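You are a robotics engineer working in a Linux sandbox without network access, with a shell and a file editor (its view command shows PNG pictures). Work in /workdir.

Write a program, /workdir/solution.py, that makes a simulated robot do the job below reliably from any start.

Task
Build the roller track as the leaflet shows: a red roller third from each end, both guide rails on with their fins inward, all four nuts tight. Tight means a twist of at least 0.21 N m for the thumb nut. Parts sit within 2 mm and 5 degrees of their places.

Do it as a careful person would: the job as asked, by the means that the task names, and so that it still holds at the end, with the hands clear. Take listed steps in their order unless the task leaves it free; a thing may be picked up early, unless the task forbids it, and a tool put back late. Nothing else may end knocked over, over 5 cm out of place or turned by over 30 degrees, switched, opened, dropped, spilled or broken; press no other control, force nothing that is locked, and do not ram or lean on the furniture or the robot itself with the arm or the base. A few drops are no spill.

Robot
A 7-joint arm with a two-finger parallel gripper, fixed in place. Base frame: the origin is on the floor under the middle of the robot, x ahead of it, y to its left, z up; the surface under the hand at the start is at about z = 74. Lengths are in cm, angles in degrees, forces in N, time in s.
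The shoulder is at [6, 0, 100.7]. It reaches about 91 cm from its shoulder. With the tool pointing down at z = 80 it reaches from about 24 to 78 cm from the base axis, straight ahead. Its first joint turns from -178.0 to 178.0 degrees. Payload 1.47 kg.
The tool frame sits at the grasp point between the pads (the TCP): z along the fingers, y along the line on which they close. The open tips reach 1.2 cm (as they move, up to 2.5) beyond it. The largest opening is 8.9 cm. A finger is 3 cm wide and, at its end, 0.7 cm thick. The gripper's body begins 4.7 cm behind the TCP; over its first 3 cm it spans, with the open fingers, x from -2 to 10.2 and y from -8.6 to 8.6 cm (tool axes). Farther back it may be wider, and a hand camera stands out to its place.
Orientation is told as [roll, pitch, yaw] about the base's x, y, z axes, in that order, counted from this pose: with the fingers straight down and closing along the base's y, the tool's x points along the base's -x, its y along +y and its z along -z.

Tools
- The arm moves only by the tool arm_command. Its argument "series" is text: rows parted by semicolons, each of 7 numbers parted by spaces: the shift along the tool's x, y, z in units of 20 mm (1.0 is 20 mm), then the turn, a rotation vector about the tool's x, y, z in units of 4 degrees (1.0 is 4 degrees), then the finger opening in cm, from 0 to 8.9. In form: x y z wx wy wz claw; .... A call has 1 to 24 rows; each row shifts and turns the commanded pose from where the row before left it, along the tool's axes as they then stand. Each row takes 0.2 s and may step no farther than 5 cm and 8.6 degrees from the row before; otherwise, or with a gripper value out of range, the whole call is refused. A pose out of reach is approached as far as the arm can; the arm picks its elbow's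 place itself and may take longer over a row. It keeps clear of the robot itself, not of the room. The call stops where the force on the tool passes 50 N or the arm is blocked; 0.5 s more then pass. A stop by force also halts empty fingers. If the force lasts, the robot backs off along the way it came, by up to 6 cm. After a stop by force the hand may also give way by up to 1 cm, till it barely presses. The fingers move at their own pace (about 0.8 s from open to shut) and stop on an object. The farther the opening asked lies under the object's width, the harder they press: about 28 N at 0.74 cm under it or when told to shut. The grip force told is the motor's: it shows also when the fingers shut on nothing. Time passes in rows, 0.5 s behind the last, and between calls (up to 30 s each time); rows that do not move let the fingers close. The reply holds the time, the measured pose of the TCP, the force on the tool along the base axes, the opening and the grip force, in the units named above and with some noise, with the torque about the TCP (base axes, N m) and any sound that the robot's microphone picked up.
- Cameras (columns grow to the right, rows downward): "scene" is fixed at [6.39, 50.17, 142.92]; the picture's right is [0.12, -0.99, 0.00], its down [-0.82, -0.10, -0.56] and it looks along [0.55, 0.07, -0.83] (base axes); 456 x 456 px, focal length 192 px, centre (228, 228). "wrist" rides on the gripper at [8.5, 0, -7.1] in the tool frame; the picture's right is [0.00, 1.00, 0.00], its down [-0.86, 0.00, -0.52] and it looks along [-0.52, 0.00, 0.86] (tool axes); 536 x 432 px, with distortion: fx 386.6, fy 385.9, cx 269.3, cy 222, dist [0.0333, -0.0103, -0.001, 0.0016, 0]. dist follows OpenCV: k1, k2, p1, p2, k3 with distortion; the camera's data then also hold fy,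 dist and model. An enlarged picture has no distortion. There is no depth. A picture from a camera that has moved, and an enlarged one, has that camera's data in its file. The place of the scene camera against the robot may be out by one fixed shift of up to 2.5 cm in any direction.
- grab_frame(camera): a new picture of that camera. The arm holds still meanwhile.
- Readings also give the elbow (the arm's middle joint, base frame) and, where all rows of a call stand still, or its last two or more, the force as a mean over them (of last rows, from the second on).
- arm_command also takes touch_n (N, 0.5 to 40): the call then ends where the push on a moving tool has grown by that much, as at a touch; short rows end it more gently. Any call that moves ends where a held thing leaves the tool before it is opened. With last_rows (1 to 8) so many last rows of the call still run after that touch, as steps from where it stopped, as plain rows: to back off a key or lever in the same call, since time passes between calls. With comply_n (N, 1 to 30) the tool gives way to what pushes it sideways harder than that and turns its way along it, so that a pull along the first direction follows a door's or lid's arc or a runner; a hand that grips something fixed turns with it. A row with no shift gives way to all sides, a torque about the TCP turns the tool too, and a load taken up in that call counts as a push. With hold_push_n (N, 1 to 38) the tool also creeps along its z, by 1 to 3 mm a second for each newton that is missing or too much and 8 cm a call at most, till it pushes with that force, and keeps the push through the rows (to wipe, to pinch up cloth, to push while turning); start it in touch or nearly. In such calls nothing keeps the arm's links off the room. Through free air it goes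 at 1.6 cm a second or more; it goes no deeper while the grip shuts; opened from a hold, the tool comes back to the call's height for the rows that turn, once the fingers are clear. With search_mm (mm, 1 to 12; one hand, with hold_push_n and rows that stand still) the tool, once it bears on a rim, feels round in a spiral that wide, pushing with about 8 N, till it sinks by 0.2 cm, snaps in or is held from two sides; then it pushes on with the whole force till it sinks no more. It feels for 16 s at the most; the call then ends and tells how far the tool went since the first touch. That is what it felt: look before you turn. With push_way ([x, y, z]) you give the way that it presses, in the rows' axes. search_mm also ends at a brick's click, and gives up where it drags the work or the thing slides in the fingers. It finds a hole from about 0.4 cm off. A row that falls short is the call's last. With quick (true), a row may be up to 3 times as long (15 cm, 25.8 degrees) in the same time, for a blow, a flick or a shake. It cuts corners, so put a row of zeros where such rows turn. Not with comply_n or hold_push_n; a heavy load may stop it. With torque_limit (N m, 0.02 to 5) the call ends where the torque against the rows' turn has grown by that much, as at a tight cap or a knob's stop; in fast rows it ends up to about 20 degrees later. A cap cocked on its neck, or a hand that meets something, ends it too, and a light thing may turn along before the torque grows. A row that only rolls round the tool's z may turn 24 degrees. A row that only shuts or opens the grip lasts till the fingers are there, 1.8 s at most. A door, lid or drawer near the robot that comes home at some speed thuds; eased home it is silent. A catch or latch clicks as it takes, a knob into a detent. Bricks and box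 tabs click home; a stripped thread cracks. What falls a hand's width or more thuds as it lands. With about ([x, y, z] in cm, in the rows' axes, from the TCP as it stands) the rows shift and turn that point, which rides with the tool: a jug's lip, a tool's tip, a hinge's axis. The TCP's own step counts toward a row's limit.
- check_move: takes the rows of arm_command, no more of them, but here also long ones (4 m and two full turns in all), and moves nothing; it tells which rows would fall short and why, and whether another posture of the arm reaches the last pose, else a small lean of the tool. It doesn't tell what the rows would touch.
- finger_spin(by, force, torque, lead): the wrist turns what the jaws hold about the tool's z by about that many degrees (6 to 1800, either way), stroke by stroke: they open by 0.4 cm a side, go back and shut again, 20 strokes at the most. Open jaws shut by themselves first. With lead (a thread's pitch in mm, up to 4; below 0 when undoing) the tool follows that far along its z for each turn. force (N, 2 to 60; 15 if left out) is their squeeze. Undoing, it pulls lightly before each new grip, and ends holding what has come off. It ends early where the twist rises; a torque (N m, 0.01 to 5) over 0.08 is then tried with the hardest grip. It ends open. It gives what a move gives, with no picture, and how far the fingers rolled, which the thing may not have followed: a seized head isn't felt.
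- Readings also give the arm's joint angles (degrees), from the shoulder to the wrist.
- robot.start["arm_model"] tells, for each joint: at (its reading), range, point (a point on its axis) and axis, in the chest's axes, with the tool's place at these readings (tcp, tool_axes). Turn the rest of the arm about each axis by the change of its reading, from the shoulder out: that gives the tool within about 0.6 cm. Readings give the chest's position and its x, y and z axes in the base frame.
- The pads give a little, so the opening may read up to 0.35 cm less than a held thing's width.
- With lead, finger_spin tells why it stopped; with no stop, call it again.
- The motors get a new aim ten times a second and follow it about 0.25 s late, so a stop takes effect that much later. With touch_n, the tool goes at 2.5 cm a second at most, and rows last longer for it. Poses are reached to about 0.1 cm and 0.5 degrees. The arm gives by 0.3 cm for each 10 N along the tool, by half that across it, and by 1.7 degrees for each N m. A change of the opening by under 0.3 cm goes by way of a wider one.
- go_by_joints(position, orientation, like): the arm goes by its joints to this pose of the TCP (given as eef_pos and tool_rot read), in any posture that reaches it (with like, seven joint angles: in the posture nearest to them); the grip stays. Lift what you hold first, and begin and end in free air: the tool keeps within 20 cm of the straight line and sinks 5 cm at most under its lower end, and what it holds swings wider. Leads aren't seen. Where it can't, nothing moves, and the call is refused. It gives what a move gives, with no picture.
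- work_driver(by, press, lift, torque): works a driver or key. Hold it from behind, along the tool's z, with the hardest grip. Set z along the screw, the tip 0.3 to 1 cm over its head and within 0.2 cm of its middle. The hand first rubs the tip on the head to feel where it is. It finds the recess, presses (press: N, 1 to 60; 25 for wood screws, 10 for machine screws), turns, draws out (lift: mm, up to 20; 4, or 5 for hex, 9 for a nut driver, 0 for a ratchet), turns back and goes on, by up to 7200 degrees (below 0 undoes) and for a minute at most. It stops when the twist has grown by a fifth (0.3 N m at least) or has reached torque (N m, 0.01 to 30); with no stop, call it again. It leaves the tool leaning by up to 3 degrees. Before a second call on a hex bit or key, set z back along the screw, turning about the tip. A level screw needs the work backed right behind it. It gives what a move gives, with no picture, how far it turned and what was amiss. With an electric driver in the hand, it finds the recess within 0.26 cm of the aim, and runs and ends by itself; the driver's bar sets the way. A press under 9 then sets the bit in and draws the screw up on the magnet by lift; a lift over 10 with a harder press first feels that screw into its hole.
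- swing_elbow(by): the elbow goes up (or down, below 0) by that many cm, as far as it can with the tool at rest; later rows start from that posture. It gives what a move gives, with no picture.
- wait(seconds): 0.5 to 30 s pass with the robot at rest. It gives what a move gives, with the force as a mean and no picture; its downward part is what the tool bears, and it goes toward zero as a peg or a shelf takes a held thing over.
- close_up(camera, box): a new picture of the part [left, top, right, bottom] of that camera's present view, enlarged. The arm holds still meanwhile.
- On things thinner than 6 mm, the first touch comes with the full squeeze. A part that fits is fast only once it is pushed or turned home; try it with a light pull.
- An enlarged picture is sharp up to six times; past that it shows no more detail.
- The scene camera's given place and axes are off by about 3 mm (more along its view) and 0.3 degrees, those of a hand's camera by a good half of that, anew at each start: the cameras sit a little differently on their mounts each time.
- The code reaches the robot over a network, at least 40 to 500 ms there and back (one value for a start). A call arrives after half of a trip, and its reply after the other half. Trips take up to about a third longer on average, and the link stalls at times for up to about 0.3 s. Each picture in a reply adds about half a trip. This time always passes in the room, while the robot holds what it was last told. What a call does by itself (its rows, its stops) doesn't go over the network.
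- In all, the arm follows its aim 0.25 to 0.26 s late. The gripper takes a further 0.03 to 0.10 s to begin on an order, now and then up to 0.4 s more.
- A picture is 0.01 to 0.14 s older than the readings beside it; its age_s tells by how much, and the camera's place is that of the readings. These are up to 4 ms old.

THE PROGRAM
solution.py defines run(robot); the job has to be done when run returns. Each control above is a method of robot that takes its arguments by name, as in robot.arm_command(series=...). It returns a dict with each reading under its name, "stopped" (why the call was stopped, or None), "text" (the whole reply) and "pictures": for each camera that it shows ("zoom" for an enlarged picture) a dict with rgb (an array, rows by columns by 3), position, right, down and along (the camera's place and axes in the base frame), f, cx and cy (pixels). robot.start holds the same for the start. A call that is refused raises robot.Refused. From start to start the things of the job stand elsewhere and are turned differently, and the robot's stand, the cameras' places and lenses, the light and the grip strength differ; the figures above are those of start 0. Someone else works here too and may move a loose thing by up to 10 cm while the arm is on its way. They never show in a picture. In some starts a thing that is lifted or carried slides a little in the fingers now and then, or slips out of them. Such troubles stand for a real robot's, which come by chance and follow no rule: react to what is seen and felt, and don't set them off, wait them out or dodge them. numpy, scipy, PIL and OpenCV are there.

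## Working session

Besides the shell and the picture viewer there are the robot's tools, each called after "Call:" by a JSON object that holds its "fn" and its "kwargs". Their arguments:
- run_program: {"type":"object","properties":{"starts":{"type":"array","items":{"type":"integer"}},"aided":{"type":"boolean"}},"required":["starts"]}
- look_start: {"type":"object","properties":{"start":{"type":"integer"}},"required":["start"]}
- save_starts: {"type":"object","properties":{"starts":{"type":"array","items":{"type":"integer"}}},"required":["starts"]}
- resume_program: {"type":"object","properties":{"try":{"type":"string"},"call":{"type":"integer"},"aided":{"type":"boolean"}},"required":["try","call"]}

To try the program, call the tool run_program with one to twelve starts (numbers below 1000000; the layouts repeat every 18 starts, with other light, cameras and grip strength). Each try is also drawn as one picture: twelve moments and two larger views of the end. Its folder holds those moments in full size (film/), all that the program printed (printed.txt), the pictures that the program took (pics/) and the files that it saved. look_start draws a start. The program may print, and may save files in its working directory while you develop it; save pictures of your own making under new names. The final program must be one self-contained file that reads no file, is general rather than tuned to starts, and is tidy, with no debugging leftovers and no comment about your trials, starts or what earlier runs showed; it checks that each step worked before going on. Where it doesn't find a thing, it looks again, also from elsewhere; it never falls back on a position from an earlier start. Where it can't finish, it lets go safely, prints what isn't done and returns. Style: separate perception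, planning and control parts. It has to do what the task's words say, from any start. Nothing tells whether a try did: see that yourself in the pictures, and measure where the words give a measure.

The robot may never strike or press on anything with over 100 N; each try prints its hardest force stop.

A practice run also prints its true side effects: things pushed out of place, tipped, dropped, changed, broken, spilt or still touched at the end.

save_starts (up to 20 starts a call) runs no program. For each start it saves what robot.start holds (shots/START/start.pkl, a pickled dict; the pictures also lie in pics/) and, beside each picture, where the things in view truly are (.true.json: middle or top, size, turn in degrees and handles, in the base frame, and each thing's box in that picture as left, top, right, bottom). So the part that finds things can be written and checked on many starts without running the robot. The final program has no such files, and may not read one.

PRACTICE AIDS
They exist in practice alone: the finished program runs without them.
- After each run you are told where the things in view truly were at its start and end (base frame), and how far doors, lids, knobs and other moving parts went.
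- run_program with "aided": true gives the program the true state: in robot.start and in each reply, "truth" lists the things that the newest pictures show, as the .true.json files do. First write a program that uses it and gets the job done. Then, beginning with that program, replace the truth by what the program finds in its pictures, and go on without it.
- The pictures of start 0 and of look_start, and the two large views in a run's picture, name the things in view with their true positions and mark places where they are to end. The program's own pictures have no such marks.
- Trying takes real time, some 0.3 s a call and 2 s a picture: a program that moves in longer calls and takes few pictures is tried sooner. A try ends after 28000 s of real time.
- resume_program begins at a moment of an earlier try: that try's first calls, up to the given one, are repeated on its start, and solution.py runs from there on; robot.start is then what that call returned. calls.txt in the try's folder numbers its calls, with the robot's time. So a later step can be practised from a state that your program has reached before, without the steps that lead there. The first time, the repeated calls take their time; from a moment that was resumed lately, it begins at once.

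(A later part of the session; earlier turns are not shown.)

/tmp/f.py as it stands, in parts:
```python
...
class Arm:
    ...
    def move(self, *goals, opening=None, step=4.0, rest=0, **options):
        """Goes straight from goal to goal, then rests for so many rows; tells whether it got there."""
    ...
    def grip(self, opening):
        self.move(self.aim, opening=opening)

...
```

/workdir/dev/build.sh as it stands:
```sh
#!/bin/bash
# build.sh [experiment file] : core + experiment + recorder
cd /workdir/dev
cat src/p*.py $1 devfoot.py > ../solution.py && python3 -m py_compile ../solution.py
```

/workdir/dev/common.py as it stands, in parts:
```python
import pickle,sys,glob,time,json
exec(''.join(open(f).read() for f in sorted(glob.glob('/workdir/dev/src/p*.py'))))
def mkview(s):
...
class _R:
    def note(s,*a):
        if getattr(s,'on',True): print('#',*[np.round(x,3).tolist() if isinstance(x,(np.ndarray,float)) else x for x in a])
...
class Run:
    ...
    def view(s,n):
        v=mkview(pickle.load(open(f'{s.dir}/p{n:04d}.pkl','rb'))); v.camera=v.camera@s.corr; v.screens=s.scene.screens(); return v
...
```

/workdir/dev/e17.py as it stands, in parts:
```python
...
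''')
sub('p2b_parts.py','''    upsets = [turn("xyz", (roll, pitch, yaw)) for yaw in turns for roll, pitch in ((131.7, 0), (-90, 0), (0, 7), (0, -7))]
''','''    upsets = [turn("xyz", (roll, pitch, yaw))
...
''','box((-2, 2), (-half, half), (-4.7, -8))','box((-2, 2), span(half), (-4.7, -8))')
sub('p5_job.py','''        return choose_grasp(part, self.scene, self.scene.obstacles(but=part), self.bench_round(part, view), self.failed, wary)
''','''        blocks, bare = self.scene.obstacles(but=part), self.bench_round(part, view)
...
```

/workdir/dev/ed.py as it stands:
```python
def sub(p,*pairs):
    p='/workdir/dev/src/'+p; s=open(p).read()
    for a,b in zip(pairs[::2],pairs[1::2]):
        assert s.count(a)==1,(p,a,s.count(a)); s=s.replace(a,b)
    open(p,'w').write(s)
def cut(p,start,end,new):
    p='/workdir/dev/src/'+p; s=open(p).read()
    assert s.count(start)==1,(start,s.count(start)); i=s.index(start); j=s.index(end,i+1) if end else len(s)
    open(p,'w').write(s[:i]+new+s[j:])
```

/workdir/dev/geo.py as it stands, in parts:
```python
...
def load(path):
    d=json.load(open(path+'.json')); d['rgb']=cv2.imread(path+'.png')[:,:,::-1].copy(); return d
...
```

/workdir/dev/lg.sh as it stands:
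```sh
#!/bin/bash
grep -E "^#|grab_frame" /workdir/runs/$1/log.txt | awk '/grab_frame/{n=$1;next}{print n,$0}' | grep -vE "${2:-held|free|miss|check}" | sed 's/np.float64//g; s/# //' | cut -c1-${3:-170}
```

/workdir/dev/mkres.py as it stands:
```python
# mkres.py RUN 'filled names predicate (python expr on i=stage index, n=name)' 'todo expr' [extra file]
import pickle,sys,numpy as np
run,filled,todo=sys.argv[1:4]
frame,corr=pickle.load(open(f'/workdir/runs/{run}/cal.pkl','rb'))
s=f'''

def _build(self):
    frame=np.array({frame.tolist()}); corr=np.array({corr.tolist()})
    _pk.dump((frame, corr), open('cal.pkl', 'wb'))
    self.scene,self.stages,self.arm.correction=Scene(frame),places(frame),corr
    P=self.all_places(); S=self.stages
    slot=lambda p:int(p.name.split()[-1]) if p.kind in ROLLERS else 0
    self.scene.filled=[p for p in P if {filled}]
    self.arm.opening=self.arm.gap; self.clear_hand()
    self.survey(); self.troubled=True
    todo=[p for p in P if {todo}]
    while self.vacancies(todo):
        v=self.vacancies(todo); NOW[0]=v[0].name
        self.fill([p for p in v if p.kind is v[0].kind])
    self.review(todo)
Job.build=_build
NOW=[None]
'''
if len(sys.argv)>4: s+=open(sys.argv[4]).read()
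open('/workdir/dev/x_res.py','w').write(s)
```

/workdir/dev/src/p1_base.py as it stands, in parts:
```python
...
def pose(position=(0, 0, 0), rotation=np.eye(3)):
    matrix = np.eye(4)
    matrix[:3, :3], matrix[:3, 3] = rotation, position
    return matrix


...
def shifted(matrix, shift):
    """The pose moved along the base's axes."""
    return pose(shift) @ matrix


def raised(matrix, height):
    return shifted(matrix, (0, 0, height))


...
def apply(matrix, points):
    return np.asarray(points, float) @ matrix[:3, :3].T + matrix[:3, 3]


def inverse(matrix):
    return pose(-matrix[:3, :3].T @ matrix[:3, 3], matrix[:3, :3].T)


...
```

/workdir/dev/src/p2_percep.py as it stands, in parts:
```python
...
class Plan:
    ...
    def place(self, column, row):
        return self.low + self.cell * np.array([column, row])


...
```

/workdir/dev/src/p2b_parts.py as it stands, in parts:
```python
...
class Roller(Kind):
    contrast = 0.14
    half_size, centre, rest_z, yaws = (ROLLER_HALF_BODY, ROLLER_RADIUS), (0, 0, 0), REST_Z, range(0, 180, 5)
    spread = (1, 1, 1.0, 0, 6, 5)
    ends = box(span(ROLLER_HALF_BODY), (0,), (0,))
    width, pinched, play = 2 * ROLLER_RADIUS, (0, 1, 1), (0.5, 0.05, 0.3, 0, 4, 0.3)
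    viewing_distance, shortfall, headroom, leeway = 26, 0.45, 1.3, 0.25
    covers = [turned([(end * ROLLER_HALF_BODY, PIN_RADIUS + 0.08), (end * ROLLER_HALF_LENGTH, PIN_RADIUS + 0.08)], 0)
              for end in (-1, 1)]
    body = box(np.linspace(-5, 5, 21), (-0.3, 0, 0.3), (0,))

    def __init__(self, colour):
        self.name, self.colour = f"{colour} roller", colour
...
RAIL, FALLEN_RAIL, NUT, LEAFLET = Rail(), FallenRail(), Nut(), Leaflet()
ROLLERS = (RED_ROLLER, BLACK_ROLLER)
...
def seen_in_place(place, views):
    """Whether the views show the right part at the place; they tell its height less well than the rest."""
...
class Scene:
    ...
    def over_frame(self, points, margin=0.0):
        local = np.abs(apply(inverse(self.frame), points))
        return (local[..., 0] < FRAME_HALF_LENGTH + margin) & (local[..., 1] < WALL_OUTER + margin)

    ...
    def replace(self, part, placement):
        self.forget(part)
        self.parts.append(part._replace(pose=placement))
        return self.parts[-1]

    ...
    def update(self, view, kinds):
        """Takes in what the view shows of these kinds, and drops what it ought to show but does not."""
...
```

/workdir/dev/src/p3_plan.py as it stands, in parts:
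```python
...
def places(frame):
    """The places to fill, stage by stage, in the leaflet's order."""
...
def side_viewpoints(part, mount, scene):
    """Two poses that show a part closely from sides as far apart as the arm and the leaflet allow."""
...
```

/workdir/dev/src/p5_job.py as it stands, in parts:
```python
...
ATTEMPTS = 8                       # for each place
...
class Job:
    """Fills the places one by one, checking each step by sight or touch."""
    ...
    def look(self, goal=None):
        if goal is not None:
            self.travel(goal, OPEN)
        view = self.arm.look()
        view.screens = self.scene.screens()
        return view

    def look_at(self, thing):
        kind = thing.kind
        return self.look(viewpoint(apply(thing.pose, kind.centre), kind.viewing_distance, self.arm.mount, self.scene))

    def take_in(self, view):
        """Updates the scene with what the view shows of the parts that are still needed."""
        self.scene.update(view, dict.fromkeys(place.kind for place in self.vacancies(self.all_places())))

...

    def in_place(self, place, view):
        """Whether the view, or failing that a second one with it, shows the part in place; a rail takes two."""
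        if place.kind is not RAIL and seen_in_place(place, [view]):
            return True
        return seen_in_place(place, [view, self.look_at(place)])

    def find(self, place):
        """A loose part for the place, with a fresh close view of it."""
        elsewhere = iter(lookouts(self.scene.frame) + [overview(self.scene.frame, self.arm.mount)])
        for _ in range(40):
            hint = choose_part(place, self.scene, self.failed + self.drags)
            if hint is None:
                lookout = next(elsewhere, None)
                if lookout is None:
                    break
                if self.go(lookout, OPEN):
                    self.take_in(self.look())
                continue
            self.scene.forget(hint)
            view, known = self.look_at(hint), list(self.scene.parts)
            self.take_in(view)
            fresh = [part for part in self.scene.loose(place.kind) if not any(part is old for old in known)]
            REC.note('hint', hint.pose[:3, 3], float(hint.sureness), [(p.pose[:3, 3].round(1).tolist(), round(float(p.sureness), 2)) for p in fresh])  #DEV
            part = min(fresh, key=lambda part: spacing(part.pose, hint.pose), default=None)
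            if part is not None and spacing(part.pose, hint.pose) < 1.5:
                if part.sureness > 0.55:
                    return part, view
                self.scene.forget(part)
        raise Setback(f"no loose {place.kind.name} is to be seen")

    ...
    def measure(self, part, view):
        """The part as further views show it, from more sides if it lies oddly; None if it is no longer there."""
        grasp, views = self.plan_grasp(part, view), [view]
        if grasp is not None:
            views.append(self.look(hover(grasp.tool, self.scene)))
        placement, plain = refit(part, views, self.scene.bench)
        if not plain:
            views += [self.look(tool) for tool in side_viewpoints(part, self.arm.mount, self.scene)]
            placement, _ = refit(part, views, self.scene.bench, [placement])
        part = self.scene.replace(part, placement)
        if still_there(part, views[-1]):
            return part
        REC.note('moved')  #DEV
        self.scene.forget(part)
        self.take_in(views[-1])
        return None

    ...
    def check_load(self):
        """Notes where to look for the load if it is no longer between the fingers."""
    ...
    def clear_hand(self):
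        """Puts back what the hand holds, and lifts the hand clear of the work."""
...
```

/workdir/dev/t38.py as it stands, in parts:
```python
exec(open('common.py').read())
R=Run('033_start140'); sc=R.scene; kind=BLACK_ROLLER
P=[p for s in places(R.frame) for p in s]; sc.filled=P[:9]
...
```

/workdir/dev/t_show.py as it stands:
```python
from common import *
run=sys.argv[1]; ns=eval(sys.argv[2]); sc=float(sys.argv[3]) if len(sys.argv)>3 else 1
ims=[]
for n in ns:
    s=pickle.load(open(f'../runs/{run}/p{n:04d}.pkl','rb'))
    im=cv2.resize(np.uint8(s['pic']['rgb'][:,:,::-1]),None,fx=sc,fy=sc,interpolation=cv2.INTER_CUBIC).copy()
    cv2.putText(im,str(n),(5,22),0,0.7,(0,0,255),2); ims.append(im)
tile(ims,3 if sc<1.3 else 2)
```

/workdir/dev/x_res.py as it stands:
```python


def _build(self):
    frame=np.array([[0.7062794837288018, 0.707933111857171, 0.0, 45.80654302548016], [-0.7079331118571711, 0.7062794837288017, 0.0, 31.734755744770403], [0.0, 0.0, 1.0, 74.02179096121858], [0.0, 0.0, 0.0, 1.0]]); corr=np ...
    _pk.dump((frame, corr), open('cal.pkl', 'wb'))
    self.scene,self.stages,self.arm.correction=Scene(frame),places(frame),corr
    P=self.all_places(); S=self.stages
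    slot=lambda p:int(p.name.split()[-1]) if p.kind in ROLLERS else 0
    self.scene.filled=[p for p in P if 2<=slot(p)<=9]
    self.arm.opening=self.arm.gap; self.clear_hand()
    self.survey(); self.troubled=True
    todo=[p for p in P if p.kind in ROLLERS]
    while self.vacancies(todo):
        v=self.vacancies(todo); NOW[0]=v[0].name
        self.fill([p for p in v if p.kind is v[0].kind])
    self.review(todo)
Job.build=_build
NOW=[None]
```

View /workdir/dev/v.png

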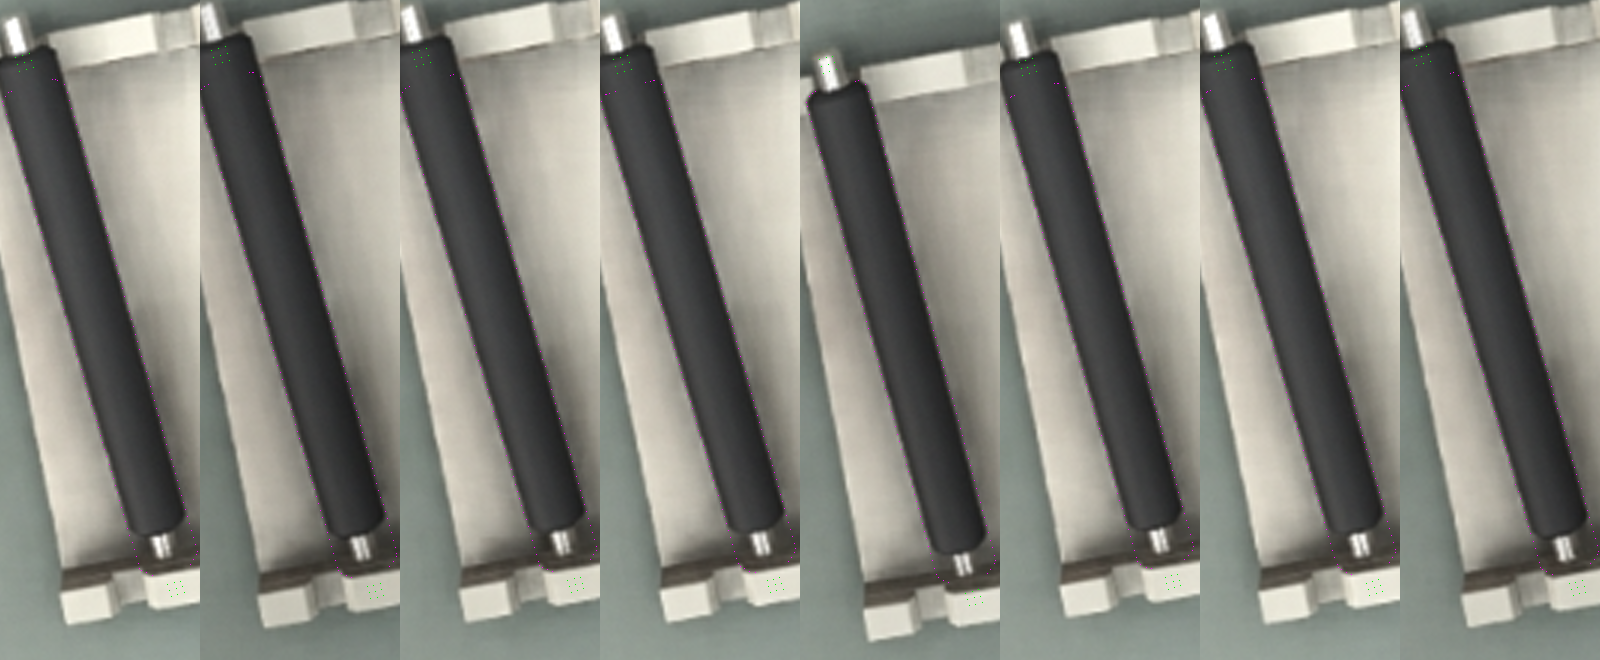

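```bash
cd /workdir/dev; python3 - <<'E'
import glob,re,collections
C=collections.Counter()
for d in sorted(glob.glob('../runs/02[7-9]*')+glob.glob('../runs/03*')):
    cur=None;seq=''
    try: L=open(d+'/log.txt').read().split('\n')
    except: continue
    for l in L+['# ===== end']:
        if l.startswith('# ====='):
            if cur and seq: C[(cur,seq)]+=1
            cur='rail' if 'rail' in l else 'roller' if 'roller' in l else 'nut'; seq=''
        if l.startswith('# miss'): seq+='A'
        if l.startswith('# height'): seq+='p'
for k in sorted(C): print(k,C[k])
E
cat > e18.py <<'E'
exec(open('ed.py').read())
sub('p2b_parts.py','''    spread = (1, 1, 1.0, 0, 6, 5)
''','''    slides, spread = (0, -0.9, 0.9), (1, 1, 1.0, 0, 6, 5)
''')
cut('p5_job.py','    def in_place(self, place, view):','    def find(self, place):','''    def in_place(self, place, view):
        """Whether the view, or failing that further ones with it, show the part in place; a rail takes two at least."""
        if place.kind is not RAIL and seen_in_place(place, [view]):
            return True
        views = [view, self.look_at(place)]
        return seen_in_place(place, views) or seen_in_place(place, views + self.look_round(place))

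''')
sub('p5_job.py','''            views += [self.look(tool) for tool in side_viewpoints(part, self.arm.mount, self.scene)]
''','''            views += self.look_round(part)
''','''    def take_in(self, view):
''','''    def look_round(self, thing):
        return [self.look(tool) for tool in side_viewpoints(thing, self.arm.mount, self.scene)]

    def take_in(self, view):
''')
E
cp -r src src_bak9; python3 e18.py; cat > t39.py <<'E'
import sys
exec(open('common.py').read().replace('/workdir/dev/src/','/workdir/dev/'+sys.argv[1]+'/'))
for run,ns,k in (('033_start140',(213,217,221,237,251,253,261,265),9),('033_start140',(18,20,22,24,26),0),('033_start132',(18,20,22,24,26),0),('033_start141',(18,20,22,24),0)):
    R=Run(run); sc=R.scene; P=[p for s in places(R.frame) for p in s]; sc.filled=P[:k]
    for n in ns:
        if n not in R.have: continue
        t0=time.time(); sc.parts=[]; sc.update(R.view(n),ROLLERS)
        print(run,n,round(time.time()-t0,1),[(p.kind.name[0],*p.pose[:3,3].round(1).tolist(),round(float(p.sureness),2)) for p in sc.parts])
E
python3 t39.py src_bak9 > o0.txt & python3 t39.py src > o1.txt; wait; cut -c1-250 o0.txt o1.txt
```

```text
('nut', 'Ap') 93
('nut', 'ApApApp') 1
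('nut', 'App') 47
('rail', 'Ap') 55
('rail', 'App') 14
('rail', 'ApppAp') 1
('rail', 'ApppApppAppp') 1
('roller', 'Ap') 321
('roller', 'App') 37
('roller', 'Appp') 3
('roller', 'ApppAp') 1
033_start140 213 1.0 []
033_start140 217 1.0 []
033_start140 221 1.0 []
033_start140 237 1.1 []
033_start140 251 0.9 [('b', 56.4, 22.5, 76.2, 0.94)]
033_start140 253 1.2 []
033_start140 261 1.0 []
033_start140 265 1.1 [('b', 56.5, 22.6, 75.6, 0.99)]
033_start140 18 2.4 [('r', 26.5, 52.9, 75.6, 0.93), ('b', 18.0, 62.9, 75.6, 0.78), ('b', 59.5, 17.2, 75.6, 0.99), ('b', 22.1, 57.7, 75.6, 0.99), ('b', 20.3, 60.5, 75.6, 0.97), ('b', 24.4, 55.4, 75.6, 1.0), ('b', 57.7, 19.8, 75.6, 0.75)]
033_start140 20 1.4 [('r', 26.4, 52.7, 75.6, 1.0), ('b', 24.3, 55.3, 75.6, 0.99), ('b', 22.3, 57.9, 75.6, 1.0), ('b', 18.0, 62.9, 75.6, 0.99), ('b', 20.3, 60.5, 75.6, 1.0)]
033_start140 22 1.9 [('r', 55.6, 22.5, 75.6, 1.0), ('b', 61.1, 14.3, 75.6, 1.0), ('b', 63.1, 11.6, 75.6, 0.99), ('b', 59.3, 17.1, 75.6, 1.0), ('b', 57.5, 19.8, 75.6, 1.0)]
033_start140 24 0.8 [('r', 26.4, 52.8, 75.6, 1.0), ('b', 17.9, 62.9, 75.6, 0.95), ('b', 20.0, 60.4, 75.6, 0.9), ('b', 22.1, 57.9, 75.6, 0.94), ('b', 24.3, 55.3, 75.6, 0.95)]
033_start140 26 1.1 [('r', 26.4, 52.8, 75.6, 0.96), ('b', 24.3, 55.4, 75.6, 0.86), ('b', 22.1, 57.9, 75.6, 0.76)]
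033_start141 18 1.7 [('b', 47.2, -32.2, 75.6, 0.96), ('b', 48.8, -35.1, 75.6, 0.69)]
033_start141 20 2.2 [('r', 45.5, 15.1, 75.6, 1.0), ('b', 45.1, 18.4, 75.6, 1.0), ('b', 45.1, 21.7, 75.6, 0.97), ('b', 44.8, 28.3, 75.6, 0.99), ('b', 44.9, 25.0, 75.6, 1.0)]
033_start141 22 1.9 [('r', 44.4, -26.3, 75.6, 0.99), ('b', 50.5, -38.0, 75.6, 1.0), ('b', 49.0, -35.0, 75.6, 0.99), ('b', 47.2, -32.2, 75.6, 1.0), ('b', 45.7, -29.3, 75.6, 1.0)]
033_start141 24 2.3 []
033_start140 213 2.3 [('b', 56.5, 22.6, 75.6, 0.99)]
033_start140 217 2.4 [('b', 56.5, 22.6, 75.6, 0.99)]
033_start140 221 2.4 [('b', 56.5, 22.7, 75.6, 0.98)]
033_start140 237 2.4 [('b', 56.5, 22.6, 75.6, 0.99)]
033_start140 251 1.9 [('b', 56.4, 22.6, 75.6, 0.99)]
033_start140 253 2.6 [('b', 56.5, 22.6, 75.6, 0.99)]
033_start140 261 2.4 [('b', 56.5, 22.6, 75.6, 0.98)]
033_start140 265 2.4 [('b', 56.5, 22.6, 75.6, 0.99)]
033_start140 18 4.0 [('r', 26.5, 52.9, 75.6, 0.93), ('r', 58.0, 23.9, 75.3, 0.62), ('b', 18.0, 62.9, 75.6, 0.78), ('b', 59.5, 17.2, 75.6, 0.99), ('b', 22.1, 57.7, 75.6, 0.99), ('b', 20.3, 60.5, 75.6, 0.97), ('b', 24.4, 55.4, 75.6, 1.0), ('b', 57.7, 1
033_start140 20 2.4 [('r', 26.4, 52.7, 75.6, 1.0), ('b', 24.3, 55.3, 75.6, 0.99), ('b', 22.1, 57.8, 75.6, 1.0), ('b', 18.0, 62.9, 75.6, 0.99), ('b', 20.3, 60.5, 75.6, 1.0)]
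033_start140 22 3.2 [('r', 55.6, 22.5, 75.6, 1.0), ('b', 61.1, 14.3, 75.6, 1.0), ('b', 63.1, 11.6, 75.6, 0.99), ('b', 59.3, 17.1, 75.6, 1.0), ('b', 57.5, 19.8, 75.6, 1.0)]
033_start140 24 1.6 [('r', 26.4, 52.8, 75.6, 1.0), ('b', 17.9, 62.9, 75.6, 0.95), ('b', 20.0, 60.4, 75.6, 0.9), ('b', 22.1, 57.9, 75.6, 0.94), ('b', 24.3, 55.3, 75.6, 0.95)]
033_start140 26 2.5 [('r', 26.4, 52.8, 75.6, 0.96), ('b', 24.3, 55.4, 75.6, 0.86), ('b', 22.1, 57.9, 75.6, 0.76)]
033_start141 18 3.6 [('b', 47.2, -32.2, 75.6, 0.96), ('b', 48.8, -35.1, 75.6, 0.69)]
033_start141 20 3.7 [('r', 45.5, 15.1, 75.6, 1.0), ('b', 45.0, 18.4, 75.6, 1.0), ('b', 45.1, 21.7, 75.6, 0.97), ('b', 44.8, 28.3, 75.6, 0.99), ('b', 44.9, 25.0, 75.6, 1.0)]
033_start141 22 2.7 [('r', 44.4, -26.3, 75.6, 0.99), ('b', 50.4, -38.1, 75.6, 0.99), ('b', 49.0, -35.0, 75.6, 0.99), ('b', 47.2, -32.2, 75.6, 1.0), ('b', 45.7, -29.3, 75.6, 1.0)]
033_start141 24 3.7 []
```

```bash
cd /workdir/dev; cat x_drop.py; ./lg.sh 033_start138 | grep -E "=====.*nut|check"; grep -B3 "===== near left nut" ../runs/033_start138/log.txt | cut -c1-100
```

```text
LAYOUTS={0: [38.72, 38.87], 1: [42.24, 35.29], 2: [44.79, -4.88], 3: [45.78, 24.8], 4: [46.06, 31.76], 5: [27.89, 42.27], 6: [50.21, 0.15], 7: [49.28, 35.38], 8: [42.23, 35.37], 9: [39.05, 31.74], 10: [42.41, 35.04], 11: [49.49, 35.59], 12: [45.8, 31.72], 13: [42.3, 28.25], 14: [42.15, 42.24], 15: [54.72, -5.02], 16: [42.25, 35.28], 17: [45.99, 38.78]}
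def layout(job): return min(LAYOUTS,key=lambda i:np.linalg.norm(job.scene.frame[:2,3]-LAYOUTS[i]))
SEED=2; SPAN=(0.45,1.0); LEANS_X=(0,45,55,55); MODES={2:'rollers',6:'rollers'}
import random
DROPS={}; NOW=[None]
def HOOK(job,path):
    kind=job.load.kind; key=NOW[0]; n=DROPS.get(key,0)
    if n>=LIMIT.get(kind.name,0) or (kind is NUT and tilt(job.load.pose)>30): return
    DROPS[key]=n+1; arm=job.arm
    k=max(2,int(len(path)*random.uniform(*SPAN)))
    arm.move(*path[:k],step=2.1)
    rest=path[k:k+2] or [path[-1]]
    lean=0
    if kind is NUT:
        lean=random.choice(LEANS_X)
        if lean:
            t=raised(pose(arm.aim[:3,3],hand_rotation(heading(arm.aim[:3,0]),lean)),2.0)
            if strain(t)<np.inf and hand_room(t,3,job.scene.obstacles())>0.5: arm.move(t); rest=[t]
    REC.note('DROP',kind.name,k,len(path),'lean',lean,apply(inverse(job.scene.frame),(arm.tool@job.held)[:3,3]))
    arm.move(*rest,step=2.1,opening=arm.gap+1.2)
    arm.grip(0)
    job.check_load()
def _tighten(self,place):
    self.arm.screw(0.3,500); self.arm.move(hover(self.arm.aim,self.scene),step=1.5)
Job.tighten=_tighten
_sip=seen_in_place
def seen_in_place(place,views):
    return _sip(place._replace(pose=raised(place.pose,0.5)) if place.kind is NUT else place,views)
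def _build(self):
    global ATTEMPTS, LIMIT
    ATTEMPTS=5
    self.locate_frame(); self.survey()
    i=layout(self); random.seed(SEED+i); mode=MODES.get(i,"rails")
    if mode=='rollers': todo=self.stages[0]+self.stages[1]; LIMIT={'red roller':1,'black roller':1}
    elif mode=='rails': todo=self.stages[2]; LIMIT={'rail':3}
    else: todo=self.stages[2]+self.stages[3]; LIMIT={'rail':mode=='both','nut':2}
    for place in todo:
        NOW[0]=place.name
        try: self.fill(place)
        except Setback as s: print('GAVE UP',s); self.clear_hand()
    self.review(todo)
Job.build=_build
258 ===== near left nut 0
286 ===== near right nut 0
318 ===== far left nut 0
349 ===== far right nut 0
257 arm_co 8  t 544.2 [50.95, 37.25, 103.69] [0.8, 22.0, -140.3] F [-0.1, -1.0, -0.5] T [0.0, -0.01,
258 grab_frame {'camera': 'wrist'} 
# check far guide rail 2 sup 0.944 off [0.046, 0.128, 0.226] True
# ===== near left nut 0
```

```bash
cd /workdir/dev; cat > x_nd.py <<'E'

SPOTS={'near left nut':(-14.0,-3.5),'near right nut':(10.6,-3.5),'far left nut':(-13.0,4.6),'far right nut':(5,3)}
DONE=set(); ATTEMPTS=3
def HOOK(job,path):
    key=NOW[0]
    if key in DONE or job.load.kind is not NUT or not job.scene.over_frame(path[-1][:3,3],0.5): return
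    DONE.add(key); arm=job.arm
    arm.move(*[raised(p,1.5) for p in path],step=2.1)
    at=apply(job.scene.frame,(*SPOTS[key],6.3)); now=(arm.aim@job.held)[:3,3]
    goal=shifted(arm.aim,at-now)
    arm.move(raised(goal,1.0),goal,step=2.1)
    REC.note('DROP',apply(inverse(job.scene.frame),(arm.tool@job.held)[:3,3]))
    arm.move(shifted(arm.aim,(0.5,0.3,0)),step=2.1,opening=arm.gap+1.2)
    arm.grip(0)
    job.check_load()
_fill=Job.fill
def _f(self,v):
    try: _fill(self,v)
    except Setback as s:
        print('GAVE UP',s); self.clear_hand(); self.scene.filled.append(v[0])
Job.fill=_f
E
python3 mkres.py 033_start138 'p.kind is not NUT' 'p.kind is NUT' x_nd.py; ./build.sh x_res.py
```

```text
(no output)
```

Call:
{"fn": "resume_program", "kwargs": {"try": "033_start138", "call": 258}}

```text
start 138: the program ran to its end; ended at 1388 s after 265 calls; force stops 0; side effects: none; picture: runs/034_start138/film.png
truly, at the start (base frame, cm): roller middle [18.2, 50.7, 75.6], turned -34.0 degrees; roller middle [20.9, 48.8, 75.6], turned -34.0 degrees; brake roller middle [29.1, 43.2, 75.6], turned -34.0 degrees; roller middle [23.7, 46.9, 75.6], turned -34.0 degrees; roller middle [26.4, 45.1, 75.6], turned -34.0 degrees; roller middle [61.3, 14.0, 75.6], turned -54.0 degrees; roller middle [63.2, 11.4, 75.6], turned -54.0 degrees; brake roller middle [59.4, 16.7, 75.6], turned -54.0 degrees; roller middle [65.2, 8.7, 75.6], turned -54.0 degrees; roller middle [67.1, 6.0, 75.6], turned -54.0 degrees; guide rail middle [53.4, 38.8, 75.1], turned -42.0 degrees; guide rail middle [53.2, 50.4, 75.1], turned 134.0 degrees; thumb nut middle [37.1, 56.7, 74.7], turned -91.0 degrees; thumb nut middle [32.0, 65.3, 74.7], turned -123.0 degrees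; thumb nut middle [72.5, 19.4, 74.7], turned 96.0 degrees; thumb nut middle [65.3, -6.0, 74.7], turned -2.0 degrees
truly, at the end (base frame, cm): roller middle [37.5, 40.0, 76.8], turned -45.0 degrees; roller middle [39.4, 38.2, 76.8], turned -45.0 degrees; brake roller middle [41.2, 36.3, 76.8], turned -45.0 degrees; roller middle [43.0, 34.4, 76.8], turned -45.0 degrees; roller middle [44.9, 32.6, 76.8], turned -45.0 degrees; roller middle [46.8, 30.8, 76.8], turned -45.0 degrees; roller middle [48.5, 28.9, 76.8], turned -45.0 degrees; brake roller middle [50.3, 27.1, 76.8], turned -45.0 degrees; roller middle [54.2, 23.5, 76.8], turned -45.0 degrees; roller middle [52.3, 25.2, 76.8], turned -45.0 degrees; guide rail middle [50.8, 36.7, 78.8], turned -45.0 degrees; guide rail middle [40.8, 26.7, 78.7], turned 135.0 degrees; thumb nut middle [48.8, 23.7, 78.0], turned 96.0 degrees; thumb nut middle [50.9, 16.3, 78.8], turned 10.0 degrees; roller rest middle [63.2, 11.4, 74.9], turned -54.0 degrees; leaflet middle [63.4, 66.5, 87.3], turned -44.0 degrees
near left nut: the part slipped out of the fingers
near right nut: the part slipped out of the fingers
far left nut: no loose nut is to be seen
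far left nut: no loose nut is to be seen
far left nut: no loose nut is to be seen
GAVE UP gave up on the far left nut
far right nut: no loose nut is to be seen
far right nut: no loose nut is to be seen
far right nut: no loose nut is to be seen
GAVE UP gave up on the far right nut
Not done: far left nut, far right nut.
```

```bash
cd /workdir/dev; ./lg.sh 034_start138 | cut -c1-170 | head -50; python3 - <<'E'
exec(open('common.py').read())
R=Run('034_start138'); print(R.have)
E
```

```text
6 leaflet [56.782, 59.746, 74.005] [('nut', [37.1, 56.7, 74.0], 1.0), ('nut', [31.9, 65.3, 74.0], 1.0), ('nut', [72.4, 19.4, 74.0], 1.0), ('nut', [65.2, -6.0, 74.0], 1.0)
6 ===== near left nut 0
8 hint [37.069, 56.719, 74.005] 1.0 [([37.1, 56.7, 74.0], 1.0), ([31.9, 65.3, 74.0], 1.0)]
10 refit [37.085, 56.706, 74.005] nut [(0, (-0.0), (0.96), (1.23)), (180, (0.44), (0.89), (1.06))]
10 grasp [37.085, 56.707, 76.755] tw 0.0 lean 0.0 3.9 0.0 None
10 DROP [-13.942, -3.686, 6.35]
10 SETBACK the part slipped out of the fingers
10 ===== near left nut 1
26 hint [31.875, 65.317, 74.005] 1.0 [([31.9, 65.3, 74.0], 1.0)]
28 refit [31.903, 65.306, 73.975] nut [(0, (-0.03), (0.98), (1.24)), (180, (0.41), (0.88), (1.03))]
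28 grasp [31.908, 65.317, 76.755] tw 0.0 lean 0.0 3.9 0.0 None
38 height 0.65 [0.052, -0.013, 0.65]
38 caught True 0.611 [-0.036, 0.113, 0.611]
38 nut top -0.025 True
58 ===== near right nut 0
60 hint [72.388, 19.425, 74.005] 1.0 [([72.4, 19.4, 74.0], 0.97)]
62 refit [72.431, 19.386, 74.037] nut [(0, (0.03), (0.97), (1.18)), (180, (0.47), (0.89), (1.03))]
62 grasp [72.419, 19.382, 76.755] tw 0.0 lean 0.0 3.9 0.0 None
62 DROP [10.539, -3.423, 6.36]
62 SETBACK the part slipped out of the fingers
62 ===== near right nut 1
76 hint [65.197, -5.972, 74.005] 1.0 [([65.2, -6.0, 74.0], 1.0)]
78 refit [65.214, -6.032, 74.056] nut [(0, (0.05), (1.0), (1.2)), (180, (0.5), (0.91), (1.02))]
78 grasp [65.195, -6.03, 76.755] tw 0.0 lean 0.0 3.9 0.0 None
85 height 0.65 [0.02, 0.024, 0.65]
85 caught True 0.61 [0.016, 0.043, 0.61]
85 nut top -0.015 True
105 ===== far left nut 0
127 SETBACK no loose nut is to be seen
127 ===== far left nut 1
151 SETBACK no loose nut is to be seen
151 ===== far left nut 2
175 SETBACK no loose nut is to be seen
175 ===== far right nut 0
197 SETBACK no loose nut is to be seen
197 ===== far right nut 1
223 SETBACK no loose nut is to be seen
223 ===== far right nut 2
247 SETBACK no loose nut is to be seen
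[2, 4, 6, 8, 10, 24, 26, 28, 38, 58, 60, 62, 74, 76, 78, 85, 105, 107, 109, 111, 113, 115, 117, 119, 121, 123, 125, 127, 129, 131, 133, 135, 137, 139, 141, 143, 145, 147, 149, 151, 153, 155, 157, 159, 161, 163, 165, 167, 169, 171, 173, 175, 177, 179, 181, 183, 185, 187, 189, 191, 193, 195, 197, 201, 203, 205, 207, 209, 211, 213, 215, 217, 219, 221, 223, 225, 227, 229, 231, 233, 235, 237, 239, 241, 243, 245, 247, 249, 251, 253, 255, 258, 260, 262, 265]
```

View /workdir/runs/034_start138/film.png

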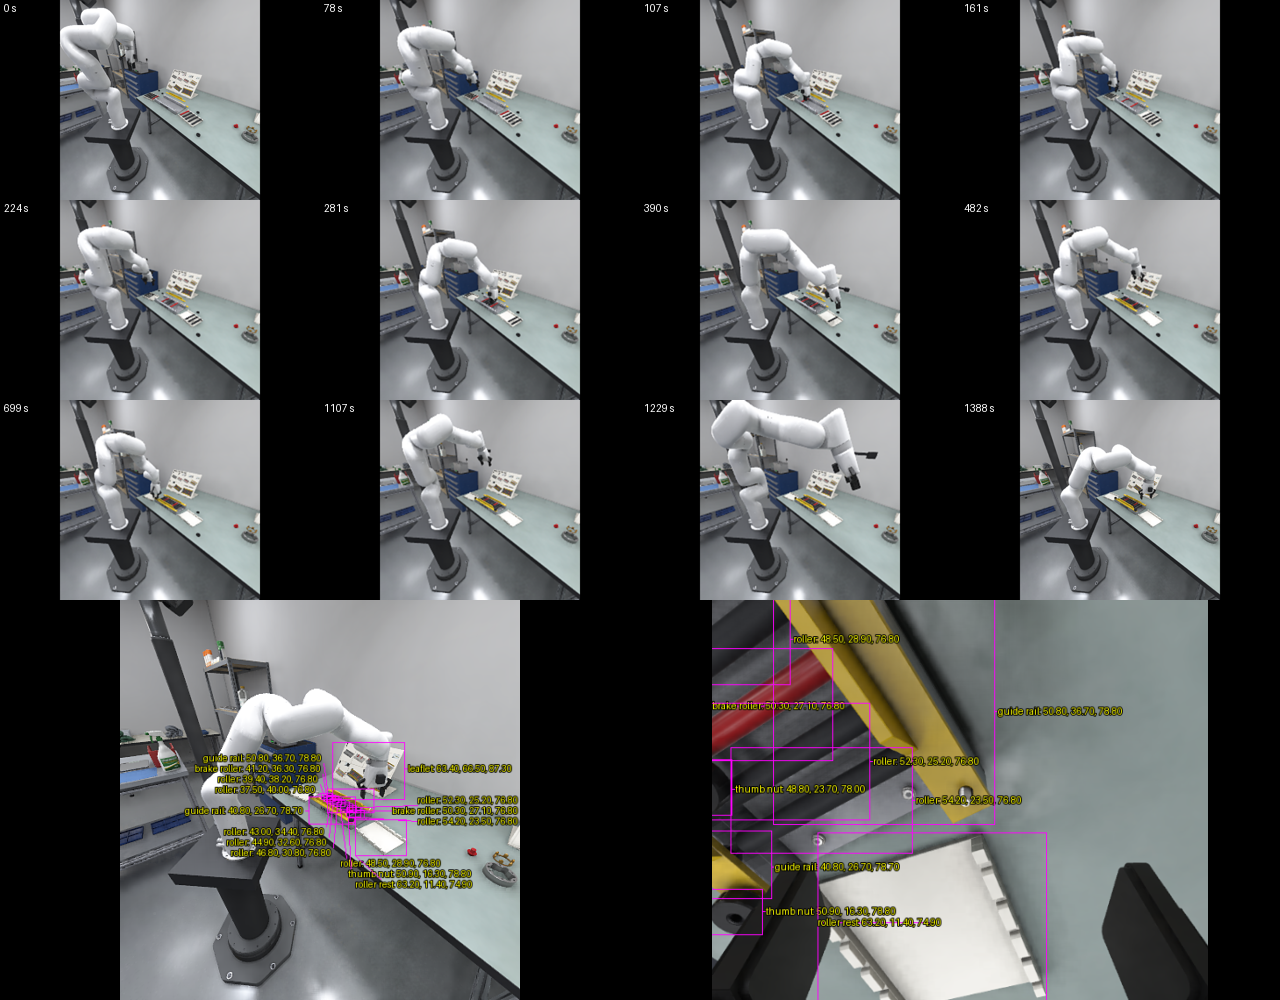

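```bash
cd /workdir/dev; python3 t_show.py 034_start138 '[24,74,127,129,199+2,85]' 1.0
```

```text
(no output)
```

View /workdir/dev/v.png

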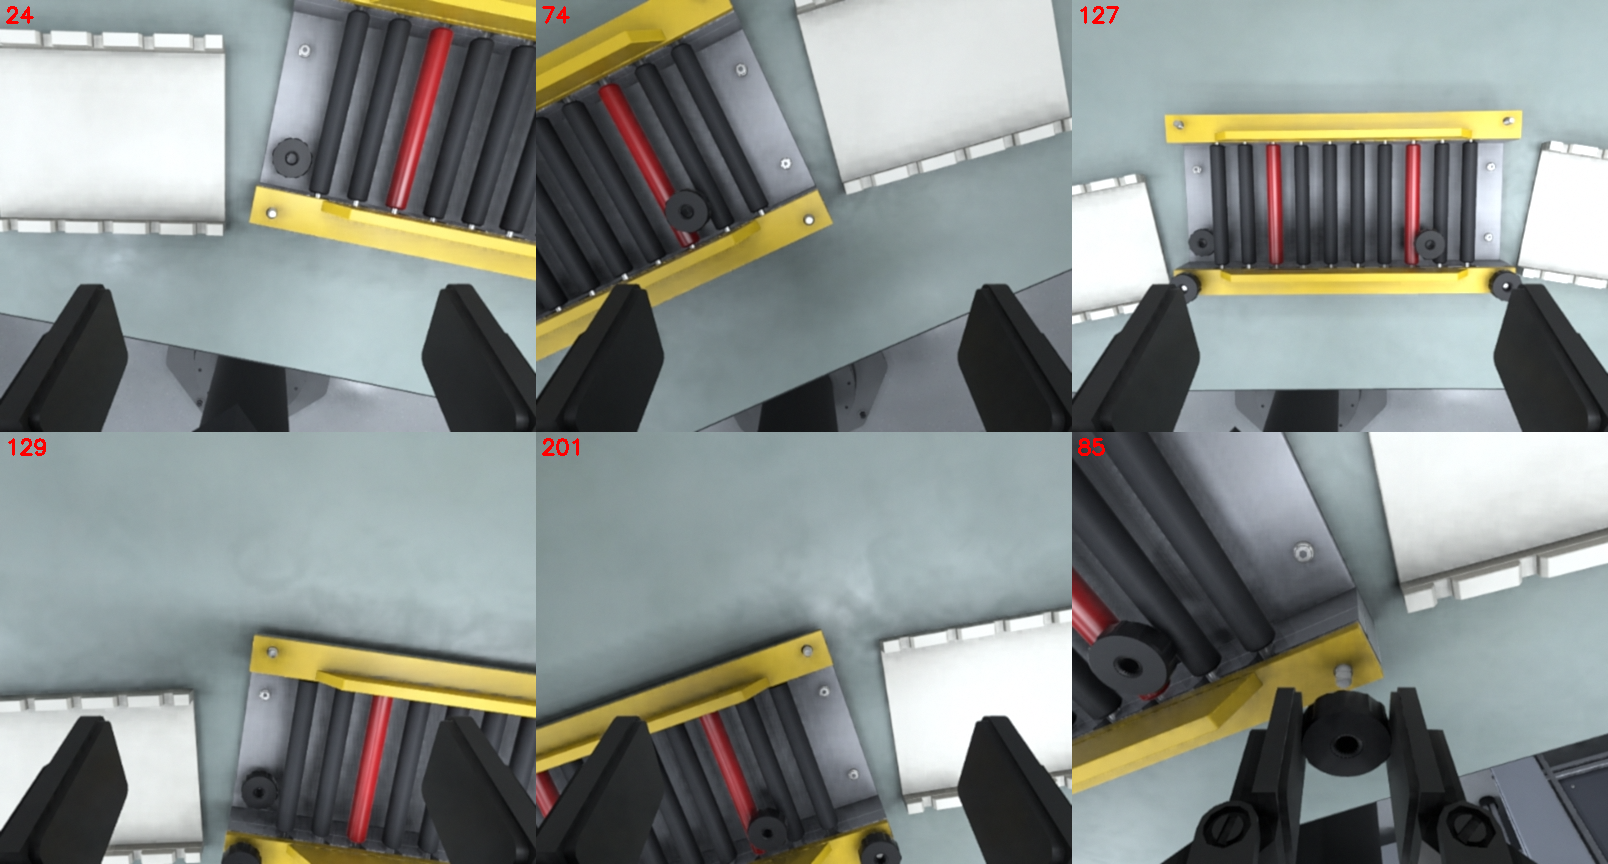

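```bash
cd /workdir/dev; ls; wc -l src/*.py; cat build.sh
```

```text
ba0.py
build.sh
c2.npy
common.py
devfoot.py
e1.py
e10.py
e11.py
e12.py
e13.py
e14.py
e15.py
e16.py
e17.py
e18.py
e2.py
e3.py
e4.py
e5.py
e6.py
e7.py
e8.py
e9.py
ed.py
fallen_old.txt
feat_b.npy
feat_n.npy
frames.pkl
geo.py
lg.sh
lib0.py
m_scene0.png
m_scene1.png
m_wrist0.png
m_wrist1.png
mkres.py
mm.py
mont.py
n_stray.py
o0.txt
o1.txt
o2.txt
ortho0.py
show.sh
src
src_bak1
src_bak2
src_bak3
src_bak4
src_bak5
src_bak6
src_bak7
src_bak8
src_bak9
st0.pkl
st1.pkl
survey
t1.py
t10.py
t11.py
t12.py
t13.py
t14.py
t15.py
t16.py
t17.py
t18.py
t19.py
t2.py
t20.py
t21.py
t22.py
t23.py
t24.py
t25.py
t26.py
t27.py
t28.py
t29.py
t3.py
t30.py
t31.py
t32.py
t33.py
t34.py
t35.py
t36.py
t37.py
t38.py
t39.py
t4.py
t5.py
t6.py
t7.py
t8.py
t9.py
t_cal.py
t_dim.py
t_false.py
t_feat.py
t_find.py
t_frame.py
t_hand.py
t_nut.py
t_parts.py
t_plan.py
t_scene.py
t_show.py
t_stat.py
v.png
x_all.py
x_body.py
x_cal.py
x_cfg.py
x_drop.py
x_head.py
x_m.py
x_nd.py
x_nut.py
x_q.py
x_res.py
x_start.py
   206 src/p1_base.py
   305 src/p2_percep.py
   668 src/p2b_parts.py
   519 src/p3_plan.py
   132 src/p4_control.py
   478 src/p5_job.py
  2308 total
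#!/bin/bash
# build.sh [experiment file] : core + experiment + recorder
cd /workdir/dev
cat src/p*.py $1 devfoot.py > ../solution.py && python3 -m py_compile ../solution.py
```

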